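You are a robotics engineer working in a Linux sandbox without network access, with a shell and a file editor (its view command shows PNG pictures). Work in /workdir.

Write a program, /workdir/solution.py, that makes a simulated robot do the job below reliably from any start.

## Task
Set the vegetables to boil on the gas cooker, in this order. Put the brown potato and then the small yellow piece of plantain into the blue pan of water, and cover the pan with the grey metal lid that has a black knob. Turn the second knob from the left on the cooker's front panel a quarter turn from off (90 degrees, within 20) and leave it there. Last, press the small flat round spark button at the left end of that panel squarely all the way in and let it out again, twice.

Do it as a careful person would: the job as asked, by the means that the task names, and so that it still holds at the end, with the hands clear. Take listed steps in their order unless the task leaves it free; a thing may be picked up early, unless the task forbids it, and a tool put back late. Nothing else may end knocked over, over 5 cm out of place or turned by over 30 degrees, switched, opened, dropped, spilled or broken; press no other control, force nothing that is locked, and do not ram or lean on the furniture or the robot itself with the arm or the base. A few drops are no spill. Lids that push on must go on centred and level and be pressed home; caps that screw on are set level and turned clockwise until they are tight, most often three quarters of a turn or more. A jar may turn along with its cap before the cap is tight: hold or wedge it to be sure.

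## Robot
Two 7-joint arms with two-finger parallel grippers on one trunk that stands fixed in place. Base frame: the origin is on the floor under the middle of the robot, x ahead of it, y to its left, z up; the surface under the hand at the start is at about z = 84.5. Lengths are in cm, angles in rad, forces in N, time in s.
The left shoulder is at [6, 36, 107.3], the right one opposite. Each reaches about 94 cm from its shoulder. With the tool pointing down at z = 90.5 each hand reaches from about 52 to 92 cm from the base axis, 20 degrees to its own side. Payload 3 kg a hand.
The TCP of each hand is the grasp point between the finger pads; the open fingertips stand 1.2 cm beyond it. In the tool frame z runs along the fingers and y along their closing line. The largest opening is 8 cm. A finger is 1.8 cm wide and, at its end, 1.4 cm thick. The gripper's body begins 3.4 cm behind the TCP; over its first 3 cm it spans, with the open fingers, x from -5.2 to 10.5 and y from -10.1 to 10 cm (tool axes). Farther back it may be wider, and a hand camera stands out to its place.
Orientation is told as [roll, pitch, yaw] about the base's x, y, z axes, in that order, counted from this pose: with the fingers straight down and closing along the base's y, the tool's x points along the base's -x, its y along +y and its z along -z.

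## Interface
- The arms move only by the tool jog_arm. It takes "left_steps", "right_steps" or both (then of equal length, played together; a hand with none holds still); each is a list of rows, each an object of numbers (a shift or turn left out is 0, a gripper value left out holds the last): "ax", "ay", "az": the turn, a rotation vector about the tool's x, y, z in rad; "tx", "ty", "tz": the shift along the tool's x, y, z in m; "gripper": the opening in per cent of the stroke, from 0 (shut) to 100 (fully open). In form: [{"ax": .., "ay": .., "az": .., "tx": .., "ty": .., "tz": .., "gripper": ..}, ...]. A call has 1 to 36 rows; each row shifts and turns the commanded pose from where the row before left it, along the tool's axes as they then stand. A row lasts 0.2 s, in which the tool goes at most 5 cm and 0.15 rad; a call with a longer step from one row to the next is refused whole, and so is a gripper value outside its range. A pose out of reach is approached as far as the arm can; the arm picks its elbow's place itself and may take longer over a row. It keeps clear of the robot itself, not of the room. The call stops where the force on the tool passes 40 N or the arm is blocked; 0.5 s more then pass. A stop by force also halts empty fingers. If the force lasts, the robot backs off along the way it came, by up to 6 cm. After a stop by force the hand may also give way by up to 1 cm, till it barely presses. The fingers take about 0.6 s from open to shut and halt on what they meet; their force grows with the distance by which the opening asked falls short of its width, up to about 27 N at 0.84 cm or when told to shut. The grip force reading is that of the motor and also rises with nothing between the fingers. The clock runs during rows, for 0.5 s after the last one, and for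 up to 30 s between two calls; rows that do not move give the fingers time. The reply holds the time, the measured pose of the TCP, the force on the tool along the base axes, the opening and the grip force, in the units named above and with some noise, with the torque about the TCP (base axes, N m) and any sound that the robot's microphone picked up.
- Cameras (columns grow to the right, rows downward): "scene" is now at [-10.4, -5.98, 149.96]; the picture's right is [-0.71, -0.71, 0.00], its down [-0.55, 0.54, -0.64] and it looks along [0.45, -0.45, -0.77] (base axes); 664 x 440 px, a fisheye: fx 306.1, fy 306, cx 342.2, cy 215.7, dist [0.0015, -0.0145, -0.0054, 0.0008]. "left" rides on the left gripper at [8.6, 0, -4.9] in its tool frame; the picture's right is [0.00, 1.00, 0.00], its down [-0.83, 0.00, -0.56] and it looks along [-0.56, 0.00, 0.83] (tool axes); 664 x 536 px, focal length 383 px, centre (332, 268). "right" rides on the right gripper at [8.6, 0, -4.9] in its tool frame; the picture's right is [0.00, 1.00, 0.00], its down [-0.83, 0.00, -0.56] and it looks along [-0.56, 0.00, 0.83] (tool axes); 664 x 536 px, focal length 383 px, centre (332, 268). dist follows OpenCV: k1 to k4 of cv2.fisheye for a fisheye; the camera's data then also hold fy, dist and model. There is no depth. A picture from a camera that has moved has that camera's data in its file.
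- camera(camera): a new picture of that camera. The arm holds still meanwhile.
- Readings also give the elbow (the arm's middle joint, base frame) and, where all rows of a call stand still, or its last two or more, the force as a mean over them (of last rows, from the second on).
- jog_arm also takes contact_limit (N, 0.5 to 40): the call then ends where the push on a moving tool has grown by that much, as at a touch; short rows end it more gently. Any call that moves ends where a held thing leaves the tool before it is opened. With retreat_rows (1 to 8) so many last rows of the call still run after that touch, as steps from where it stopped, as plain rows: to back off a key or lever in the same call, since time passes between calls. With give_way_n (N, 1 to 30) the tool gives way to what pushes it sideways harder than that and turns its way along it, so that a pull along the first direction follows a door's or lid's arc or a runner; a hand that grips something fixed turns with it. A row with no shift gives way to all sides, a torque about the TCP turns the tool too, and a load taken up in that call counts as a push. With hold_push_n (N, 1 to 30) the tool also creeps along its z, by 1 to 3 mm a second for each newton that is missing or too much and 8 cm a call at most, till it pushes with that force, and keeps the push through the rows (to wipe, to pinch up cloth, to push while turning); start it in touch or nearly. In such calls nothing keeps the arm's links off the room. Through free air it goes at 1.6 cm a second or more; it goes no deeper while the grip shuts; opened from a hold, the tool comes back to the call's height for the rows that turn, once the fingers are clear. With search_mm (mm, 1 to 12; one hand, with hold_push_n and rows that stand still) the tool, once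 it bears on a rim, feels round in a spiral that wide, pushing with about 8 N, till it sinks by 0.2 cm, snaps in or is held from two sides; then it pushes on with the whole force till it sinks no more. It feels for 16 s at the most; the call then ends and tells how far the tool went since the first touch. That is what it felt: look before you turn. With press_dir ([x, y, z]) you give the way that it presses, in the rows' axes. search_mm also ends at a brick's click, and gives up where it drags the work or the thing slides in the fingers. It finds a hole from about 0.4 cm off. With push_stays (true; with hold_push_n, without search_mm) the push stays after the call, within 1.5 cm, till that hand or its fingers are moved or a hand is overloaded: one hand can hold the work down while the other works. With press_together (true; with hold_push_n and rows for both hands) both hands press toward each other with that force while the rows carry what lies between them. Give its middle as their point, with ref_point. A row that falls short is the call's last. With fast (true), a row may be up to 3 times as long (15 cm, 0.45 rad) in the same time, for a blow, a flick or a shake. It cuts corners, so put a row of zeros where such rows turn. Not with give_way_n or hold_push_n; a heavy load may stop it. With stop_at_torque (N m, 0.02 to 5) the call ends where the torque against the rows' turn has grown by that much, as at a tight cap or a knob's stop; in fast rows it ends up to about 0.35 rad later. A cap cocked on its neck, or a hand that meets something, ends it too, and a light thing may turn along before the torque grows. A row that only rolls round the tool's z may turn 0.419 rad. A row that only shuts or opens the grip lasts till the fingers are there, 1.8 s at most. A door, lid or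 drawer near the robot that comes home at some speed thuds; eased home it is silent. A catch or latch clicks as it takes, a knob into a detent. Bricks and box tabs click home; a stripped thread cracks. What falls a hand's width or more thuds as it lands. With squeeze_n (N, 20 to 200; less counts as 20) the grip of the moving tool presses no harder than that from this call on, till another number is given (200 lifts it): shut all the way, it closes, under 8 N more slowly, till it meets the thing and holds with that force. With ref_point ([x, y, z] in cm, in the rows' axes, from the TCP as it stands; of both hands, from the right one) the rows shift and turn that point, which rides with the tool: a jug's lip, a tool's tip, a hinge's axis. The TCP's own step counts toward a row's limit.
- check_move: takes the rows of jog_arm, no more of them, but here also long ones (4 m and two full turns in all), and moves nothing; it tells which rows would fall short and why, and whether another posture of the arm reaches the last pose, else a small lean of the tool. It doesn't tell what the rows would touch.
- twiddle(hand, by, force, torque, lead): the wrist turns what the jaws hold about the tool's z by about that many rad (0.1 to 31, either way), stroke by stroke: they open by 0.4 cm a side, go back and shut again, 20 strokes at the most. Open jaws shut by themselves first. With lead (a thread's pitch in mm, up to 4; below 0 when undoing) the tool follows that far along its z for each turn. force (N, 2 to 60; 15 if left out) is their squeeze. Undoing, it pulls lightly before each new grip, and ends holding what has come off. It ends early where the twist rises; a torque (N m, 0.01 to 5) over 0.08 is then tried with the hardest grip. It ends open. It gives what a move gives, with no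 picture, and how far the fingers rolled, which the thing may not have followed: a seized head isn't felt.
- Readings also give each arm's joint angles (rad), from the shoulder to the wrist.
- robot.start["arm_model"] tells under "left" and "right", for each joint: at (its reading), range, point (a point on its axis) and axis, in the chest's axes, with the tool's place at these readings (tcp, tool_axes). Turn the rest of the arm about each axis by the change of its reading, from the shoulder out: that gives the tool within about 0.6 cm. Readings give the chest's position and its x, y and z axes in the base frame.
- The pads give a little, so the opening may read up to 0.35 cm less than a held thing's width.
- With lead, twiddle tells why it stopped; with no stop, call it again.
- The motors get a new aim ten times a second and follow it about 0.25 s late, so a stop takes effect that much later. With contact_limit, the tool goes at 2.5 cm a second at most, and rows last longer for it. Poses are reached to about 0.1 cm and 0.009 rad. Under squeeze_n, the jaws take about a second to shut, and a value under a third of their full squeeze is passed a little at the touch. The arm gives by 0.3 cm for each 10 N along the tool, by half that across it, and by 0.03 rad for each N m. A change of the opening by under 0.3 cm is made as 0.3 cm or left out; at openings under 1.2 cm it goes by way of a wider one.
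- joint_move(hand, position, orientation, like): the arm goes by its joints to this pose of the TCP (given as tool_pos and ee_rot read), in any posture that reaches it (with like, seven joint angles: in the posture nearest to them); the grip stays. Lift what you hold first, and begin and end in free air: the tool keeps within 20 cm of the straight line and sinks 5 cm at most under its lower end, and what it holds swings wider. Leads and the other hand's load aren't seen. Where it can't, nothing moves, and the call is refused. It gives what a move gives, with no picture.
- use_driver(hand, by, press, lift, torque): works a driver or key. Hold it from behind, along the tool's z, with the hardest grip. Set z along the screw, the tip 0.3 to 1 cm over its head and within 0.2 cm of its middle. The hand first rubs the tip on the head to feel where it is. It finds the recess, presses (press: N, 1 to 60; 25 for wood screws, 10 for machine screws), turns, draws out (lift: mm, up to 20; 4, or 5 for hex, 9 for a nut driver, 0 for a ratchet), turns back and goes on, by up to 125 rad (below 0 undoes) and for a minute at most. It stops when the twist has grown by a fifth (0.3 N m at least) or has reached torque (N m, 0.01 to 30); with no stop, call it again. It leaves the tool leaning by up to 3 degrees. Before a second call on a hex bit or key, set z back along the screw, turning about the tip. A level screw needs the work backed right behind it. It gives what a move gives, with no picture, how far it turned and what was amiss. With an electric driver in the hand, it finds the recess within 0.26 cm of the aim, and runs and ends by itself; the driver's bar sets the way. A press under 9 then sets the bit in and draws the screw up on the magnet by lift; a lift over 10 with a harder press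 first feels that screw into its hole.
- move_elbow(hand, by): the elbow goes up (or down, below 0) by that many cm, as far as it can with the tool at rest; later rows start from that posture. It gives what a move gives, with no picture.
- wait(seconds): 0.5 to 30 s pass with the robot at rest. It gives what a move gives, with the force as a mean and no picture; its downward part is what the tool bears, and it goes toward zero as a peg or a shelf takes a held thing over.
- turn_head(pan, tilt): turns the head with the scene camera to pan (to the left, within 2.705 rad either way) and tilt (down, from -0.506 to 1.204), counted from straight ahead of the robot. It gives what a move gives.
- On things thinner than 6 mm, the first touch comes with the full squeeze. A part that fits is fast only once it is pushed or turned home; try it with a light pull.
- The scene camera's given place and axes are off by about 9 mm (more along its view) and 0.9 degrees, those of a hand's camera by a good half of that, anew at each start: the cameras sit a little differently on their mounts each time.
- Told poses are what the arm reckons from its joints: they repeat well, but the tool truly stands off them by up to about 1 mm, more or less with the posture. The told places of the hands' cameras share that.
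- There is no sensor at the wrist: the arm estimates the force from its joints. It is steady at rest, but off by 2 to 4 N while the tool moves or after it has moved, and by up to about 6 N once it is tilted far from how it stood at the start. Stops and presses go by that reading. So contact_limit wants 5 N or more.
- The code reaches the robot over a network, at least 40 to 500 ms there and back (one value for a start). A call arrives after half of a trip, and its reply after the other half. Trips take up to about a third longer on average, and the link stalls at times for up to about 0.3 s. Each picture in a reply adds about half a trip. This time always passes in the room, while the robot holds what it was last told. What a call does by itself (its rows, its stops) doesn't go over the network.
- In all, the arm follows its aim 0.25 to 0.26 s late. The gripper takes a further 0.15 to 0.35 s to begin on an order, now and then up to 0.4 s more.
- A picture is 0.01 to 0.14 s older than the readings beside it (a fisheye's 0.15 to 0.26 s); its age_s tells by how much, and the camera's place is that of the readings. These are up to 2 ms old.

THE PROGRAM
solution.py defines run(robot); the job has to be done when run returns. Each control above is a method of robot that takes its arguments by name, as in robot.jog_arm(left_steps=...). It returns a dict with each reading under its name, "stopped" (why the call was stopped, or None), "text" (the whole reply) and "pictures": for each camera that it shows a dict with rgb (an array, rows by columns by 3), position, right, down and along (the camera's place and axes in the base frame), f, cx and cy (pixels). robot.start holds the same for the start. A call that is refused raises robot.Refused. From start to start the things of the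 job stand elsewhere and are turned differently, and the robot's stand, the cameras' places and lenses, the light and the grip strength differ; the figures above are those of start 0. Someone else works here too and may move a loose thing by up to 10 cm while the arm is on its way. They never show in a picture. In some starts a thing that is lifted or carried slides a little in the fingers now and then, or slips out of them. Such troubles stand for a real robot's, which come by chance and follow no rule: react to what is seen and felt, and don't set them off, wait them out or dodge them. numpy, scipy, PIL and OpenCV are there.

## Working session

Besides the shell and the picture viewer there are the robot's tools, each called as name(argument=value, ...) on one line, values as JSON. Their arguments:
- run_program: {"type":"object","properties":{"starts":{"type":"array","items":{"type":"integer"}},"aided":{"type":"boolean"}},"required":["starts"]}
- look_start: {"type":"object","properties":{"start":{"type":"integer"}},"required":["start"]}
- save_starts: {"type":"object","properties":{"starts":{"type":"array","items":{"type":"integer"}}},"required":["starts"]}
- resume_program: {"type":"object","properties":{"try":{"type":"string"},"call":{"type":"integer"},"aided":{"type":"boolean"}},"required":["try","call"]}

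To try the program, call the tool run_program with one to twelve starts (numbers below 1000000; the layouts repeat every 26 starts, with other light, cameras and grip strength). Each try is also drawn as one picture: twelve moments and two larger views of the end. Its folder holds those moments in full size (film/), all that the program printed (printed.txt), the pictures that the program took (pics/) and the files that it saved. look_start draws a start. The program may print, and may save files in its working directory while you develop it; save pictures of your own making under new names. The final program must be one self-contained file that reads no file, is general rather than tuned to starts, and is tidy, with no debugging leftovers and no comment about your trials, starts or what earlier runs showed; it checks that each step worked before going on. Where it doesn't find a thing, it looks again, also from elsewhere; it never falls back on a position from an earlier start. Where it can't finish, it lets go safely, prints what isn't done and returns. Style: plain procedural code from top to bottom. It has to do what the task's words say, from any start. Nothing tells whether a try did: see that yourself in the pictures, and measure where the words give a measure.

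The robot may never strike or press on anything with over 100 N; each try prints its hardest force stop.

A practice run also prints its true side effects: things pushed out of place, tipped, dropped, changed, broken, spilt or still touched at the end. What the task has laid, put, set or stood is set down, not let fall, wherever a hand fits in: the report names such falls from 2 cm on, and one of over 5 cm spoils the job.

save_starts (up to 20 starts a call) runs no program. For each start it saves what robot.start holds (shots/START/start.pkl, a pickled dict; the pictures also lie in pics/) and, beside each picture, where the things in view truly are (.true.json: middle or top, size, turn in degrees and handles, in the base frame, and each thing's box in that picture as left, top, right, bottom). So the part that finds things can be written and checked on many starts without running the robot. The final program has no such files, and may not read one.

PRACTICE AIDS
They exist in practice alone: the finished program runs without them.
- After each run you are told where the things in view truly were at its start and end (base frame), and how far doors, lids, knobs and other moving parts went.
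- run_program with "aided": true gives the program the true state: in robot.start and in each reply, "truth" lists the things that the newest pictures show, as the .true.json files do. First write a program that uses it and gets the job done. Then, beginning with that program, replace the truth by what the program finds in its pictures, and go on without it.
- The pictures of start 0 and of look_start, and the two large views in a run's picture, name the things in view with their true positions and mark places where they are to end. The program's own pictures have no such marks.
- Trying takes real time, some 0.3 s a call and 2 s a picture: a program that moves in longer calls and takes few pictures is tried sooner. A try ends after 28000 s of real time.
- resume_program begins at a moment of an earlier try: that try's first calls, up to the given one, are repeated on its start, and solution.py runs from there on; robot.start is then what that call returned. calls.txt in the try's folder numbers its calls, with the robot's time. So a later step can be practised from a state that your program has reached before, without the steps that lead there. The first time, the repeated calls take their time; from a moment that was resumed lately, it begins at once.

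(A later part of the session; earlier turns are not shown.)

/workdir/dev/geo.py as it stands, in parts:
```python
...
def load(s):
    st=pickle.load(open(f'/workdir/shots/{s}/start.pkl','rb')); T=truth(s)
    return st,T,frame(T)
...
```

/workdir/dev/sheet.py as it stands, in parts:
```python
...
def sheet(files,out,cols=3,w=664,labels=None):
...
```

```bash
cd /workdir/dev; cat src/g_job.py src/f_truth.py src/z_debug.py
```

```text
# ---------------------------------------------------------------- finding things

def face(world, point):
    """Turns the head to a point and takes a picture."""
    offset = point - HEAD
    note(world, world["robot"].turn_head(pan=float(np.arctan2(offset[1], offset[0])),
                                         tilt=float(np.arctan2(-offset[2], np.hypot(*offset[:2])))))
    return snap(world, "scene")


def reach_view(world, views, hands):
    """Brings one of some hands, or else any hand, to one of the views that a function gives for them."""
    return reach(world, views(hands)) or reach(world, views(HANDS))


def search(world, name):
    """Yields places where a thing may be: where it was last seen, as the head sees it, as a hand sees it."""
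    if name in world["things"]:
        yield world["things"][name]["place"]
    for hand in set(HANDS) - world["parked"]:
        park(world, hand)
    for point in ((20, 20, 90), (20, 45, 90), (25, -10, 90)):
        yield from glimpses(world, face(world, to_base(world, point)), name)[:2]
    for point in SEARCH_POINTS:
        way = reach(world, top_views(to_base(world, point), HANDS, spread=0))
        if way:
            yield from glimpses(world, snap(world, way["hand"]), name)[:1]


def inspect(world, name, place, hands):
    """Measures a thing from three sides above its supposed place; gives None if it isn't there."""
    for _ in range(4):
        way = reach_view(world, lambda choice: top_views(place, choice), hands)
        sightings = []
        for pose in way["poses"] if way else ():
            jog(world, way["hand"], [pose], step=4.0)
            seen = sight(world, snap(world, way["hand"]), name, place)
            if seen:
                sightings.append(seen)
            if not seen or apart(seen["place"], place) > 3.5:
                break
        thing = measure(world, name, sightings) if len(sightings) == 3 else None
        if thing or not sightings:
            return thing
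        place = sightings[-1]["place"]
    return None


def locate(world, name, ways):
    """Finds and measures a thing, with the hand that is best placed for the given ways to take it."""
    for place in search(world, name):
        world["things"][name] = dict(place=place, narrow=None)
        ranked = ranked_ways(world, ways(world, name), opening=APPROACH_GAP[name], ignore=(name, "other arm"))
        thing = inspect(world, name, place, [ranked[0]["hand"]] if ranked else HANDS)
        if thing:
            world["things"][name] = thing
            return
        del world["things"][name]
    raise RuntimeError(f"the {name} was not found")


def view_pan(world):
    """Measures the pan, and notes what lies in it, from straight above."""
    for place in search(world, "pan"):
        for _ in range(2):
            way = reach(world, top_views(place, HANDS, spread=0))
            picture = way and snap(world, way["hand"])
            if not picture or not look_at_pan(world, picture):
                break
            if apart(place, world["things"]["pan"]["place"]) < 3.0:
                world["in pan"] = pan_contents(world, picture)
                return
            place = world["things"]["pan"]["place"]
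    raise RuntimeError("the pan was not found")


def still_there(world, hand, name):
    """Whether a last look from the hand shows the thing where it was measured."""
    place = world["things"][name]["place"]
    seen = sight(world, snap(world, hand), name, place)
    if seen and apart(seen["place"], place) >= 1.2:
        world["things"][name]["place"] = seen["place"]
        return False
    return bool(seen)


# ---------------------------------------------------------------- taking and letting go

def holds(world):
    """Whether the thing that was taken is still between the fingers."""
    hand, name = world["held"]["hand"], world["held"]["name"]
    if name == "plantain":
        return plantain_in_hand(world, hand)
    return finger_gap(world, hand) > 0.6 * WIDTH[name]


def close_gently(world, hand):
    """Closes on the soft plantain to a little under its width, which holds it with a few newtons."""
    for opening in (WIDTH["plantain"] - 0.5, WIDTH["plantain"] - 0.9, WIDTH["plantain"] - 1.3):
        set_fingers(world, hand, opening)
        if note(world, world["robot"].wait(seconds=0.8))[hand + "_grip_force"] > 2.0:
            return


def take(world, name, ways):
    """Grips a measured thing in the best of some ways; gives that way, or None with the hand clear again."""
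    way = reach(world, ways, opening=APPROACH_GAP[name], ignore=(name,))
    if not way or not still_there(world, way["hand"], name):
        return None
    hand, (above, grip) = way["hand"], way["poses"][:2]
    world["held"] = dict(hand=hand, name=name, above=above, grip=grip, place=world["things"][name]["place"])
    set_fingers(world, hand, APPROACH_GAP[name])
    if not (jog(world, hand, [backed(grip, 5)]) or jog(world, hand, [grip], step=0.4, contact_limit=7)):
        if name == "plantain":
            close_gently(world, hand)
        else:
            set_fingers(world, hand, 0)
        if not jog(world, hand, [shifted(grip, 0.8 * UP)], step=0.4) and holds(world):
            del world["things"][name]
            return way
    release(world, above, world["held"]["place"])
    return None


def release(world, clear, place):
    """Opens the fingers and takes them to a clear pose, noting the place where the thing should be now."""
    hand, name = world["held"]["hand"], world["held"]["name"]
    world["held"] = None
    world["things"][name] = dict(place=place, narrow=None)
    set_fingers(world, hand, max(finger_gap(world, hand), WIDTH[name]) + 1.0)
    jog(world, hand, [clear], step=2.0)
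    set_fingers(world, hand, OPEN)


def carry(world, poses, step=1.5, **options):
    """Takes the held thing through poses; tells whether it is still held. If not, the hand is made free."""
    hand = world["held"]["hand"]
    if poses:
        jog(world, hand, poses, step=step, **options)
    if holds(world):
        return True
    position, axes = tool_pose(world, hand)
    release(world, (at_height(position, max(position[2], PAN_RIM + 3)), axes),
            at_height(position, world["held"]["place"][2]))
    return False


def load_fit(world):
    """How a hand with its load is to be fitted into the room."""
    hand, name = world["held"]["hand"], world["held"]["name"]
    return dict(opening=finger_gap(world, hand), load=min(WIDTH[name] / 2, 2.2))


def put_back(world):
    """Sets the held thing down where it was taken."""
    held = world["held"]
    reach(world, [dict(hand=held["hand"], poses=[shifted(held["grip"], 4 * UP), held["grip"]], cost=0)], **load_fit(world))
    if carry(world, [held["grip"]], step=0.4, contact_limit=7):
        release(world, held["above"], held["place"])


# ---------------------------------------------------------------- the vegetables

def vegetable_ways(world, name):
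    """Grips of a vegetable, each with the added cost of reaching into the pan with that hand."""
    ways = []
    for hand in HANDS:
        drops = ranked_ways(world, pan_drops(world, name, [hand]), opening=WIDTH[name], ignore=("pan", name, "other arm"))
        if drops:
            ways += [dict(way, cost=way["cost"] + drops[0]["cost"]) for way in vegetable_grips(world, name, [hand])]
    return ways


def draw_nearer(world):
    """Sets a poorly gripped thing down again where it is easier to reach; tells whether there is such a spot."""
    held = world["held"]
    for shift, _ in sorted(nearer_spots(world, held["hand"], held["place"]), key=lambda spot: spot[1]):
        over, down, clear = (shifted(pose, shift) for pose in (tool_pose(world, held["hand"]), held["grip"], held["above"]))
        if np.isfinite(can_jog(world, held["hand"], [over, down, clear], opening=OPEN)):
            if carry(world, [over], step=0.8) and carry(world, [down], step=0.3, contact_limit=7):
                release(world, clear, held["place"] + shift)
            return True
    return False


def lower_into_pan(world):
    """Carries the held vegetable into the pan and lets it go there, or else puts it back."""
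    hand, name = world["held"]["hand"], world["held"]["name"]
    for _ in range(3):
        aimed = world["things"]["pan"]["place"]
        way = reach(world, pan_drops(world, name, [hand]), ignore=("pan",),
                    opening=finger_gap(world, hand), load=SHAPES[name][0][0])
        if not carry(world, []):
            return
        if not way or not look_at_pan(world, snap(world, hand)):
            break
        shift = world["things"]["pan"]["place"] - aimed
        if np.linalg.norm(shift) > 2.0:
            continue
        over, low = (shifted(pose, shift) for pose in way["poses"])
        jog(world, hand, [over, (at_height(low[0], PAN_RIM + 3.5), low[1])], step=1.5)
        jog(world, hand, [low], step=0.4, contact_limit=7)
        if tool_pose(world, hand)[0][2] < PAN_RIM - 1.0:
            release(world, over, low[0] - 3 * UP)
            return
        jog(world, hand, [over])
    put_back(world)


def put_in_pan(world, name):
    nearer = 0
    for _ in range(9):
        if name not in world["things"] or over_pan(world, world["things"][name]["place"]):
            view_pan(world)
        if name in world["in pan"]:
            world["things"].pop(name, None)
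            return
        locate(world, name, vegetable_ways)
        way = not over_pan(world, world["things"][name]["place"]) and take(world, name, vegetable_ways(world, name))
        if way and not way["firm"] and nearer < 2 and draw_nearer(world):
            nearer += 1
        elif way and carry(world, way["poses"][2:]):
            lower_into_pan(world)
    raise RuntimeError(f"the {name} could not be put into the pan")


# ---------------------------------------------------------------- the lid

def over_pan(world, place):
    return apart(place, world["things"]["pan"]["place"]) < PAN_RADIUS + 1.0


def move_lid(world):
    """Takes the measured lid by its knob and sets it on the pan."""
    way = take(world, "lid", lid_ways(world, "lid"))
    if not way:
        return
    raised, free, high, over, low, clear = way["poses"][2:]
    if carry(world, [raised, free, high, over]) and carry(world, [low], step=0.2, contact_limit=6):
        release(world, clear, world["things"]["pan"]["place"] + LID_KNOB_RISE * UP)


def cover_pan(world):
    for _ in range(7):
        locate(world, "lid", lid_ways)
        knob, rim = world["things"]["lid"]["place"], world["things"]["pan"]["place"]
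        if apart(knob, rim) < 0.8 and abs(knob[2] - PAN_RIM - LID_KNOB_RISE) < 1.0:
            return
        move_lid(world)
    raise RuntimeError("the lid could not be set on the pan")


# ---------------------------------------------------------------- the panel

def view_panel(world, hands):
    """Measures the panel from close by and gives the second knob's angle, clockwise from off."""
    for v in (6, 3, 9, 0):
        way = reach_view(world, lambda choice: panel_views(world, to_base(world, KNOB + [0, v, 0]), choice), hands)
        angle = read_panel(world, snap(world, way["hand"])) if way else None
        if angle is not None:
            return angle
    raise RuntimeError("the cooker's knobs were not found")


def turn_knob(world):
    ranked = ranked_ways(world, knob_ways(world, 0.0, np.pi / 2), opening=None, ignore=("other arm",))
    hands = [ranked[0]["hand"]] if ranked else HANDS
    for _ in range(5):
        angle = view_panel(world, hands)
        if abs(angle - np.pi / 2) < np.radians(9):
            return
        way = reach(world, knob_ways(world, angle, np.pi / 2 - angle), opening=None)
        if not way:
            continue
        hand, (before, grip, half, turned, after) = way["hand"], way["poses"]
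        set_fingers(world, hand, 2.6)
        if jog(world, hand, [grip], step=0.3, contact_limit=9) or set_fingers(world, hand, 0) < 0.5:
            after = before
        elif jog(world, hand, [half, turned], step_turn=0.1, stop_at_torque=1.5):
            after = backed(tool_pose(world, hand), 2.4)
        set_fingers(world, hand, 2.6)
        jog(world, hand, [after], step=1.0)
        set_fingers(world, hand, OPEN)
    raise RuntimeError("the knob could not be set to a quarter turn")


def press_once(world, hand, near):
    """Pushes the button in small steps till it clicks, then on to its stop, and lets it out.

    Tells whether it clicked.
    """
    inward, robot = world["axes"] @ PANEL_IN, world["robot"]
    jog(world, hand, [near], step=1.0)
    step = dict(zip(("tx", "ty", "tz"), (0.0018 * inward @ near[1]).tolist()))
    idle = np.array(world["readings"][hand + "_contact_force"])
    clicked = False
    for _ in range(12):
        reply = note(world, robot.jog_arm(**{hand + "_steps": [step, {}]}))
        clicked = "heard: click" in reply["text"]
        if clicked or reply["stopped"] or (idle - reply[hand + "_contact_force"]) @ inward > 22:
            break
    if clicked:
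        note(world, robot.jog_arm(**{hand + "_steps": [step] * 3 + [{}] * 2}))
    jog(world, hand, [shifted(near, -1.0 * inward)], step=1.0)
    return clicked


def press_button(world):
    presses = 0
    for _ in range(4):
        way = reach(world, button_ways(world), opening=None)
        if way:
            hand, (before, pressed) = way["hand"], way["poses"]
            shift = button_shift(world, snap(world, hand))
            set_fingers(world, hand, 0)
            near = shifted(pressed, shift - 0.9 * world["axes"] @ PANEL_IN)
            while presses < 2 and press_once(world, hand, near):
                presses += 1
            jog(world, hand, [before])
            set_fingers(world, hand, OPEN)
            if presses == 2:
                return
        view_panel(world, HANDS)
    raise RuntimeError(f"the button clicked {presses} times out of two")


# ---------------------------------------------------------------- the job

def let_go(world):
    """Sets down what is still held and takes the hands out of the way."""
    if world["held"]:
        put_back(world)
    for hand in set(HANDS) - world["parked"]:
        park(world, hand)


def run(robot):
    world = {"robot": robot, "readings": robot.start, "random": np.random.default_rng(0),
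             "things": {}, "in pan": {}, "parked": set(), "held": None}
    steps = [("finding the cooker", set_up, ()),
             ("potato into the pan", put_in_pan, ("potato",)),
             ("plantain into the pan", put_in_pan, ("plantain",)),
             ("lid on the pan", cover_pan, ()),
             ("knob a quarter turn", turn_knob, ()),
             ("spark button twice", press_button, ())]
    for index, (_, step, arguments) in enumerate(steps):
        try:
            step(world, *arguments)
        except (RuntimeError, robot.Refused) as problem:
            print(f"Stopped: {problem}. Not done: {', '.join(title for title, _, _ in steps[index:])}.")
            break
    else:
        print("All steps are done.")
    let_go(world)
CAMERA_PLACE = np.array([8.6, 0.0, -4.9]); _al = unit(np.array([-0.5623, 0, 0.8269]))
CAMERA_AXES = np.stack([[0, 1, 0], np.cross(_al, [0, 1, 0]), _al], 1)
HEAD = np.array([-14.0, 0, 153]); PAN_RADIUS = 6.85; LID_KNOB_RISE = 4.1
WIDTH = {"potato": 5.6, "plantain": 3.7, "lid": 3.2}; APPROACH_GAP = {"potato": 8.0, "plantain": 6.0, "lid": 5.5}
SEARCH_POINTS = [(10, 36, 90), (30, 36, 90), (18, 6, 92), (40, 6, 90), (20, -17, 90), (40, -17, 90)]
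FULL = {"potato": "potato", "plantain": "fried plantain piece", "pan": "milk pan", "lid": "pot lid"}
def snap(world, camera):
    r = world["robot"].camera(camera=camera); p = r["pictures"][camera]; p["T"] = {t["name"]: t for t in r["truth"]}; return p
def true_place(world, T, name):
    t = T.get(FULL[name])
    if t is None: return None
    c = np.array(t["centre"])
    if name == "pan": return at_height(c - 7 * heading(np.radians(t["yaw"])), PAN_RIM)
    return c + 1.8 * UP * (name == "lid")
def glimpses(world, picture, name):
    p = true_place(world, picture["T"], name)
    return [] if p is None else [p + np.r_[world["random"].normal(size=2), 0]]
def sight(world, picture, name, place):
    p = true_place(world, picture["T"], name)
    return None if p is None else dict(place=p, t=picture["T"][FULL[name]])
def measure(world, name, sightings):
    t = sightings[-1]["t"]
    return dict(place=sightings[-1]["place"], narrow=np.radians(t.get("yaw", 0) + (115 if t["tilt"] < 10 else 95)))
def plantain_in_hand(world, hand):
    p = true_place(world, snap(world, hand)["T"], "plantain")
    return p is not None and np.linalg.norm(p - tool_pose(world, hand)[0]) < 3
def look_at_pan(world, picture):
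    p = true_place(world, picture["T"], "pan")
    if p is not None: world["things"]["pan"] = dict(place=p, handle=heading(np.radians(picture["T"]["milk pan"]["yaw"])))
    return p is not None
def pan_contents(world, picture):
    P = {name: true_place(world, picture["T"], name) for name in ("potato", "plantain")}
    return {n: p for n, p in P.items() if p is not None and apart(p, world["things"]["pan"]["place"]) < 6}
def read_panel(world, picture):
    t = picture["T"].get("front left ring knob"); return t and np.radians(t["now"])
def button_shift(world, picture): return np.zeros(3)
def set_up(world):
    T = {t["name"]: t for t in world["robot"].start["truth"]}; k = T["front left ring knob"]
    world["origin"] = at_height(k["centre"], 0); world["axes"] = turn(UP * np.round(np.arctan2(k["axis"][1], k["axis"][0]) / 0.0872665) * 0.0872665)
    look_at_pan(world, {"T": T})
    for hand in HANDS: park(world, hand)
    picture = face(world, to_base(world, (20, 20, 90)))
    for name in ("potato", "plantain", "lid"):
        for place in glimpses(world, picture, name)[:1]: world["things"][name] = dict(place=place, narrow=None)
    view_pan(world)


import pickle, sys, time, traceback
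_plain_run = run
_DEBUG = {"shots": [], "log": None, "world": None, "skip": set()}
def _say(*a):
    if _DEBUG["log"] is None: _DEBUG["log"] = open("log.txt", "w")
    print(*a, file=_DEBUG["log"], flush=True)
def _stack():
    return ">".join(f.name for f in traceback.extract_stack() if f.filename.endswith("solution.py") and not f.name.startswith(("_", "<")) and f.name not in ("run", "call", "traced"))
class _Spy:
    def __init__(self, robot): self._r = robot; self.start = robot.start; self.Refused = robot.Refused; self.n = 0; self.h = "left"
    def __getattr__(self, name):
        def call(**k):
            w = _DEBUG["world"]
            try: r = getattr(self._r, name)(**k)
            except self.Refused as e: _say("  REFUSED", name, _stack(), e); raise
            self.n += 1
            if name == "camera":
                c = k["camera"]; p = r["pictures"][c]
                state = {x: w.get(x) for x in ("origin", "axes", "mounts")}; state["things"] = {n: dict(t) for n, t in w["things"].items()}
                _DEBUG["shots"].append(dict(n=self.n, tag=_stack(), hand=c, pic={x: y for x, y in p.items() if x != "rgb"}, png=cv2.imencode(".png", p["rgb"])[1], truth=r.get("truth"), state=state,
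                                            r={x: y for x, y in w["readings"].items() if x not in ("pictures", "truth", "text")}))
                _say(self.n, "pic", len(_DEBUG["shots"]) - 1, c, _stack())
            else:
                h = k.get("hand") or ("left" if "left_steps" in k else "right" if "right_steps" in k else self.h); self.h = h
                heard = [l for l in r["text"].split("\n") if l.startswith("heard")]
                tcp = np.round(to_cooker(w, np.array(r[h + "_tool_pos"])), 1).tolist() if "origin" in w else r[h + "_tool_pos"]
                _say(self.n, "t%.0f" % r["time"], name[:5], h[0], _stack().split(">", 1)[-1], tcp, "w", r[h + "_gripper_width"], r[h + "_grip_force"], "F", r[h + "_contact_force"], *heard, "STOP " + r["stopped"][:110] if r["stopped"] else "")
            return r
        return call
def _trace(name):
    f = globals()[name]
    def traced(*a, **k):
        t = time.process_time(); out = f(*a, **k); w = _DEBUG["world"]
        def short(x):
            if isinstance(x, dict): return {n: short(v) for n, v in x.items() if n in ("hand", "cost", "total", "place", "narrow", "score", "misfit", "firm", "potato", "plantain")}
            if isinstance(x, list): return [short(v) for v in x]
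            if isinstance(x, np.ndarray) and x.shape == (3,) and x[2] > 50: return np.round(to_cooker(w, x), 2).tolist()
            if isinstance(x, np.ndarray): return np.round(x, 2).tolist()
            return round(float(x), 2) if isinstance(x, float) else x
        _say("   =", name, *[x for x in a if isinstance(x, str)], "->", short(out), "cpu %.1f" % (time.process_time() - t)); return out
    globals()[name] = traced
for _n in "reach park measure glimpses sight still_there look_at_pan pan_contents read_panel button_shift plantain_in_hand".split():
    if _n in globals(): _trace(_n)
_plain_set_up = set_up
def set_up(world):
    _DEBUG["world"] = world; _plain_set_up(world); _say("   = origin", world["origin"], np.degrees(np.arctan2(world["axes"][1, 0], world["axes"][0, 0])))
def run(robot):
    try: _plain_run(_Spy(robot))
    finally:
        start = {k: v for k, v in robot.start.items()}
        pickle.dump(dict(shots=_DEBUG["shots"], start=start), open("data.pkl", "wb"))
```

```bash
cd /workdir/dev; cat geo.py lib.py t6.py ev.sh ed.py sheet.py; ls ../runs | tail -40; cat ../start0/pics/000_left.json; cat ../start0/pics/000_scene.json
```

```text
import json,pickle,numpy as np,cv2,sys
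sys.path.insert(0,'/workdir/dev')
from tab import truth
def Rz(a):
    c,s=np.cos(a),np.sin(a); return np.array([[c,-s,0],[s,c,0],[0,0,1.]])
def frame(T):
    k=T['front left ring knob']; a=k['axis']
    yaw=np.round(np.arctan2(a[1],a[0])/np.radians(5))*np.radians(5)
    return np.array([k['centre'][0],k['centre'][1],0.]),Rz(yaw)
def load(s):
    st=pickle.load(open(f'/workdir/shots/{s}/start.pkl','rb')); T=truth(s)
    return st,T,frame(T)
def project(p,P):
    d=np.asarray(P,float)-p['position']
    x,y,z=d@p['right'],d@p['down'],d@p['along']
    if p.get('model')=='fisheye':
        r=np.hypot(x,y)+1e-9; t=np.arctan2(r,z); k=p['dist']
        td=t*(1+k[0]*t**2+k[1]*t**4+k[2]*t**6+k[3]*t**8)
        td=np.where(t>1.3,1e3,td)
        return np.stack([p['cx']+p['f']*td*x/r,p['cy']+p['fy']*td*y/r],-1)
    z=np.where(z<1e-3,1e-3,z)
    return np.stack([p['cx']+p['f']*x/z,p['cy']+p['f']*y/z],-1)
def ray(p,uv):
    uv=np.asarray(uv,float)
    x=(uv[...,0]-p['cx'])/p['f'];y=(uv[...,1]-p['cy'])/p.get('fy',p['f'])
    if p.get('model')=='fisheye':
        td=np.hypot(x,y)+1e-9;t=td.copy();k=p['dist']
        for _ in range(20): t=td/(1+k[0]*t**2+k[1]*t**4+k[2]*t**6+k[3]*t**8)
        x,y,z=np.sin(t)*x/td,np.sin(t)*y/td,np.cos(t)
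    else: z=np.ones_like(x)
    d=x[...,None]*p['right']+y[...,None]*p['down']+z[...,None]*p['along']
    return d/np.linalg.norm(d,axis=-1,keepdims=True)
def ortho(p,fr,z,ur,vr,res):
    o,R=fr
    U,V=np.meshgrid(np.arange(ur[1],ur[0],-res),np.arange(vr[1],vr[0],-res),indexing='ij')
    P=np.stack([U,V,np.full_like(U,z)],-1)@R.T+o
    uv=project(p,P).astype(np.float32)
    return cv2.remap(np.ascontiguousarray(p['rgb'][...,::-1]),uv[...,0],uv[...,1],cv2.INTER_LINEAR)
def grid(im,ur,vr,res,step=10):
    im=im.copy()
    for u in range(int(np.ceil(ur[0]/step))*step,int(ur[1]),step):
        r=int((ur[1]-u)/res); cv2.line(im,(0,r),(im.shape[1],r),(0,255,0),1); cv2.putText(im,str(u),(2,r-2),0,0.45,(0,255,255),1)
    for v in range(int(np.ceil(vr[0]/step))*step,int(vr[1]),step):
        c=int((vr[1]-v)/res); cv2.line(im,(c,0),(c,im.shape[0]),(0,255,0),1); cv2.putText(im,str(v),(c+2,12),0,0.45,(0,255,255),1)
    return im
def pic(path):
    p=json.load(open(path[:-4]+'.json'))
    for k in ('position','right','down','along','dist'):
        if k in p: p[k]=np.array(p[k],float)
    p['rgb']=cv2.imread(path)[...,::-1].copy(); return p
import sys, types
def build(*files):
    m = types.ModuleType("sol"); src = "\n\n".join(open("/workdir/dev/src/" + f).read() for f in files)
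    open("/tmp/sol_src.py", "w").write(src)
    exec(compile(src, "/tmp/sol_src.py", "exec"), m.__dict__); return m
from ba import *
from scipy.ndimage import map_coordinates, gaussian_filter, gaussian_filter1d
def toolpic(x,f=382.8):
    al=unit(np.array([-0.5623,0,0.8269]))
    return corrected(dict(position=np.array([8.6,0,-4.9]),right=np.array([0,1.,0]),down=np.cross(al,[0,1,0]),along=al,f=f,cx=332.,cy=268.),x)
def lines(g):
    y1,x1,y2,z2=g[:4]; t=np.linspace(0,1,40)[:,None]; P=[];T=[]
    for s in (-1,1):
        for a,b in (((x1,y1+g[4]*0.7,0.65),(x1,y1-g[4]*0.7,-0.65)),((0.65,y2+g[5]*0.65,z2),(-0.55,y2-g[5]*0.55,z2))):
            a,b=np.array(a)*[1,s,1],np.array(b)*[1,s,1]
            P.append(a+t*(b-a)); T.append(np.tile(unit(b-a)*s,(40,1)))
    return np.vstack(P),np.vstack(T)
def samp(im,uv): return map_coordinates(im,[uv[...,1]-0.5,uv[...,0]-0.5],order=1,cval=np.nan)
def normals(p,P,T):
    uv=project(p,P); d=unit(project(p,P+0.01*T)-uv); return uv,np.stack([d[...,1],-d[...,0]],-1)
def detect(rgb,g,x=None):
    im=gaussian_filter(rgb.astype(np.float32).mean(2),0.7); P,T=lines(g)
    if x is None:
        G=np.stack(np.meshgrid(np.arange(-1.2,1.21,.08),np.arange(-1.2,1.21,.08),np.arange(-2,2.01,.1)),-1).reshape(-1,3)
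        p=toolpic(np.zeros(6)); A=np.stack([p['right'],p['down'],p['along']],1)
        uv,n=normals(p,P[::8]-(G@A.T)[:,None],T[::8])
        sc=np.nan_to_num(np.clip(samp(im,uv+4*n)-samp(im,uv-4*n),-50,80),nan=30).mean(1)
        x=np.r_[G[sc.argmax()],0,0,0]
    for reach in (8,3):
        uv,n=normals(toolpic(x),P,T); s=np.arange(-reach,reach+.01,0.25)
        pr=samp(im,uv[:,None]+s[:,None]*n[:,None]); d=np.nan_to_num(np.gradient(pr,axis=1)); d=gaussian_filter1d(d,2,axis=1)
        k=d.argmax(1); ok=(d.max(1)>3)&np.isfinite(pr).all(1)&(k>0)&(k<len(s)-1); kk=np.clip(k,1,len(s)-2); i=np.arange(len(k))
        off=s[kk]+0.25*0.5*(d[i,kk-1]-d[i,kk+1])/(d[i,kk-1]-2*d[i,kk]+d[i,kk+1]-1e-9)
        E=uv+off[:,None]*n
        f=lambda x,g=g: np.r_[resid(x,g,E,ok)/0.4,x/SIG]
        r=least_squares(f,x,loss='soft_l1'); x=r.x
    return x,E,ok
SIG=np.array([.3,.3,.6,.6,.6,.6])
def resid(x,g,E,ok):
    uv,n=normals(toolpic(x),*lines(g)); return dot(E-uv,n)[ok]
if __name__=='__main__':
    ims=[load(s)[0]['pictures'][h]['rgb'] for s in range(32) for h in HANDS]
    g=np.array([5.0,0.88,4.87,-0.75,0,0]); cal=pickle.load(open('cal6.pkl','rb'))
    X=[None]*64
    for it in range(4):
        D=[detect(im,g,x) for im,x in zip(ims,X)]; X=np.array([d[0] for d in D])
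        # joint step: eliminate the per-picture poses
        H=np.zeros((6,6));b=np.zeros(6)
        for x,E,ok in D:
            f=lambda v: np.r_[resid(v[:6],v[6:],E,ok)/0.4,v[:6]/SIG]
            v=np.r_[x,g]; r=f(v); J=np.stack([(f(v+1e-5*e)-r)/1e-5 for e in np.eye(12)],1); w=1/np.sqrt(1+np.r_[r[:-6],np.zeros(6)]**2)**.5
            J*=w[:,None]; r=r*w; Pj=np.eye(len(r))-J[:,:6]@np.linalg.pinv(J[:,:6]); H+=J[:,6:].T@Pj@J[:,6:]; b+=J[:,6:].T@Pj@r
        print(g,'mean',X.mean(0),'sd',X.std(0),'rms',np.round(np.percentile([resid(x,g,E,ok).std() for x,E,ok in D],[50,90,100]),2),min(ok.sum() for _,_,ok in D))
        g=g-np.linalg.solve(H+np.diag([0,0,0,0,1e9,1e9]),b)
    print(X[12],cal['left']);print(X[13],cal['right']); np.save('fing.npy',X)
#!/bin/bash
# unusual events of a run
for d in /workdir/runs/$1_start*; do echo "== $(basename $d) joint moves: $(grep -c ' joint ' $d/log.txt)"; grep "STOP\|REFUSED\|thud\|-> None\|-> False" $d/log.txt | grep -v "move_lid>carry>jog.*as much as was asked" | sed 's/the commanded pose is now.*//; s/stopped in //' | cut -c1-${2:-210} | head -${3:-12}; done
def sub(path, old, new, count=1):
    path='/workdir/dev/src/'+path
    s=open(path).read(); assert old in s,(path,old); open(path,'w').write(s.replace(old,new,count))
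import sys,cv2,numpy as np
def sheet(files,out,cols=3,w=664,labels=None):
    ims=[]
    for i,f in enumerate(files):
        im=cv2.imread(f) if isinstance(f,str) else f.copy()
        im=cv2.resize(im,(w,int(im.shape[0]*w/im.shape[1])),interpolation=cv2.INTER_AREA)
        lab=labels[i] if labels else (f[-34:] if isinstance(f,str) else str(i))
        cv2.putText(im,lab,(4,16),0,0.5,(0,0,0),3);cv2.putText(im,lab,(4,16),0,0.5,(0,255,255),1)
        ims.append(im)
    h=max(i.shape[0] for i in ims)
    ims=[np.pad(i,((0,h-i.shape[0]),(0,0),(0,0))) for i in ims]
    while len(ims)%cols: ims.append(np.zeros_like(ims[0]))
    cv2.imwrite(out,np.vstack([np.hstack(ims[i:i+cols]) for i in range(0,len(ims),cols)]))
if __name__=='__main__':
    sheet(sys.argv[4:],sys.argv[1],int(sys.argv[2]),int(sys.argv[3]))
002_start1
004_start3
005_start6
006_start6
007_start12
007_start18
007_start6
008_start24
008_start6
008_start7
009_start24
010_start0
010_start13
010_start16
011_start16
012_start0
012_start13
012_start16
012_start19
013_start16
014_start16
015_start16
016_start0
017_start16
018_start16
019_start16
020_start0
021_start13
022_start0
022_start1
022_start11
022_start19
022_start36
022_start4
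023_start19
{"position": [24.47, -5.9, 124.0], "right": [0.0003, 1.0, 0.0007], "down": [0.8265, -0.0006, 0.5629], "along": [0.5629, 0.0004, -0.8265], "f": 382.8, "cx": 332.0, "cy": 268.0, "age_s": 0.121}{"position": [-10.4, -5.98, 149.96], "right": [-0.706, -0.7082, 0.0], "down": [-0.5463, 0.5446, -0.6364], "along": [0.4507, -0.4493, -0.7714], "f": 306.1, "cx": 342.2, "cy": 215.7, "fy": 306.0, "dist": [0.0015, -0.0145, -0.0054, 0.0008], "model": "fisheye", "age_s": 0.2}
```

View /workdir/start0/pics/000_scene.png

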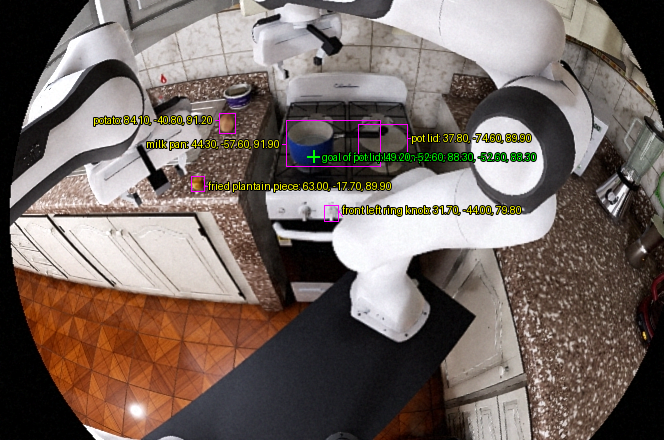

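```bash
cd /workdir/dev; cat > shots.py <<'E'
import pickle, cv2, numpy as np
def run(name):
    d = pickle.load(open(f'/workdir/runs/{name}/data.pkl','rb'))
    return d
def pic(s):
    p = dict(s['pic']); p['rgb'] = cv2.imdecode(s['png'], 1); return p
E
python - <<'E'
import sys; sys.path.insert(0,'/workdir/dev')
from shots import *; from sheet import sheet
d=run('022_start1')
for i,s in enumerate(d['shots']): print(i,s['hand'],s['tag'])
ims=[pic(s)['rgb'][...,::-1] for s in d['shots']]
sheet(ims[:20],'/workdir/view/a.png',5,380)
print(d['shots'][0]['pic']); print([ (t['name']) for t in d['shots'][0]['truth']])
E
```

```text
0 scene set_up>set_up>face>snap
1 right set_up>set_up>view_pan>snap
2 right put_in_pan>locate>inspect>snap
3 right put_in_pan>locate>inspect>snap
4 right put_in_pan>locate>inspect>snap
5 right put_in_pan>take>still_there>snap
6 right put_in_pan>lower_into_pan>snap
7 right put_in_pan>view_pan>snap
8 right put_in_pan>locate>inspect>snap
9 right put_in_pan>locate>inspect>snap
10 right put_in_pan>locate>inspect>snap
11 right put_in_pan>take>still_there>snap
12 right put_in_pan>take>holds>plantain_in_hand>snap
13 right put_in_pan>carry>holds>plantain_in_hand>snap
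14 right put_in_pan>lower_into_pan>carry>holds>plantain_in_hand>snap
15 right put_in_pan>lower_into_pan>snap
16 right put_in_pan>view_pan>snap
17 right cover_pan>locate>inspect>snap
18 right cover_pan>locate>inspect>snap
19 right cover_pan>locate>inspect>snap
20 right cover_pan>move_lid>take>still_there>snap
21 right cover_pan>locate>inspect>snap
22 right cover_pan>locate>inspect>snap
23 right cover_pan>locate>inspect>snap
24 right turn_knob>view_panel>snap
25 right turn_knob>view_panel>snap
26 right press_button>snap
{'position': array([ -9.25,  -7.  , 152.86]), 'right': array([-0.6995, -0.7146,  0.    ]), 'down': array([-0.3856,  0.3775, -0.8419]), 'along': array([ 0.6016, -0.5889, -0.5396]), 'f': 306.1, 'cx': 342.2, 'cy': 215.7, 'fy': 306.0, 'dist': array([ 0.0015, -0.0145, -0.0054,  0.0008]), 'model': 'fisheye', 'age_s': 0.226}
['potato', 'milk pan', 'fried plantain piece', 'pot lid', 'front left ring knob', 'spark button']
```

View /workdir/view/a.png

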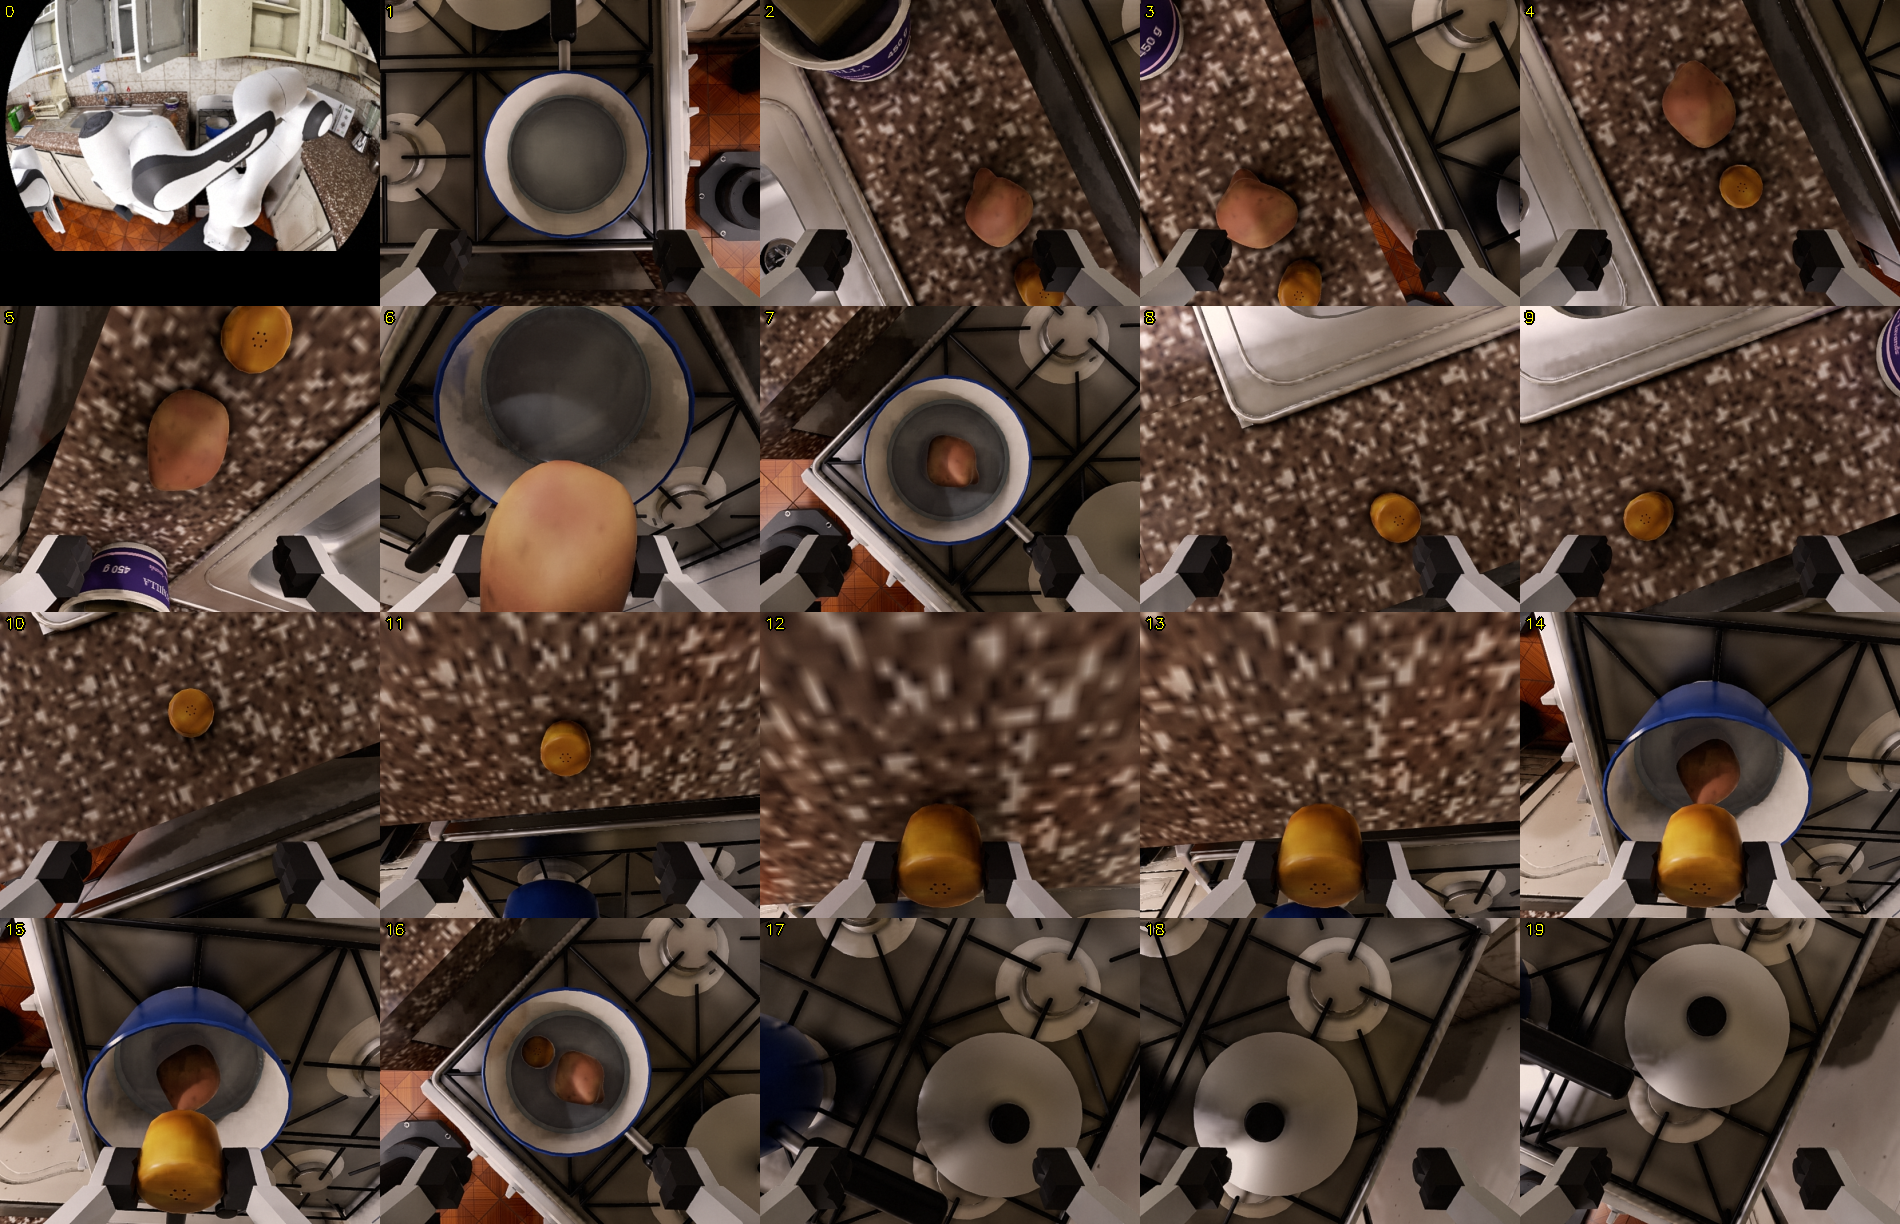

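```bash
cd /workdir/dev; python - <<'E'
import sys; sys.path.insert(0,'/workdir/dev')
from shots import *; from sheet import sheet
ims=[];lab=[]
for n in ['022_start1','022_start0','022_start4','022_start11']:
    d=run(n); S=d['shots']
    k=[i for i,s in enumerate(S) if 'turn_knob' in s['tag']][0]
    for i in [k-1]+list(range(k,len(S)))[:3]:
        ims.append(pic(S[i])['rgb'][...,::-1]); lab.append(f"{n[9:]} {i} {S[i]['hand']}")
sheet(ims,'/workdir/view/a.png',4,480,lab)
E
```

```text
(no output)
```

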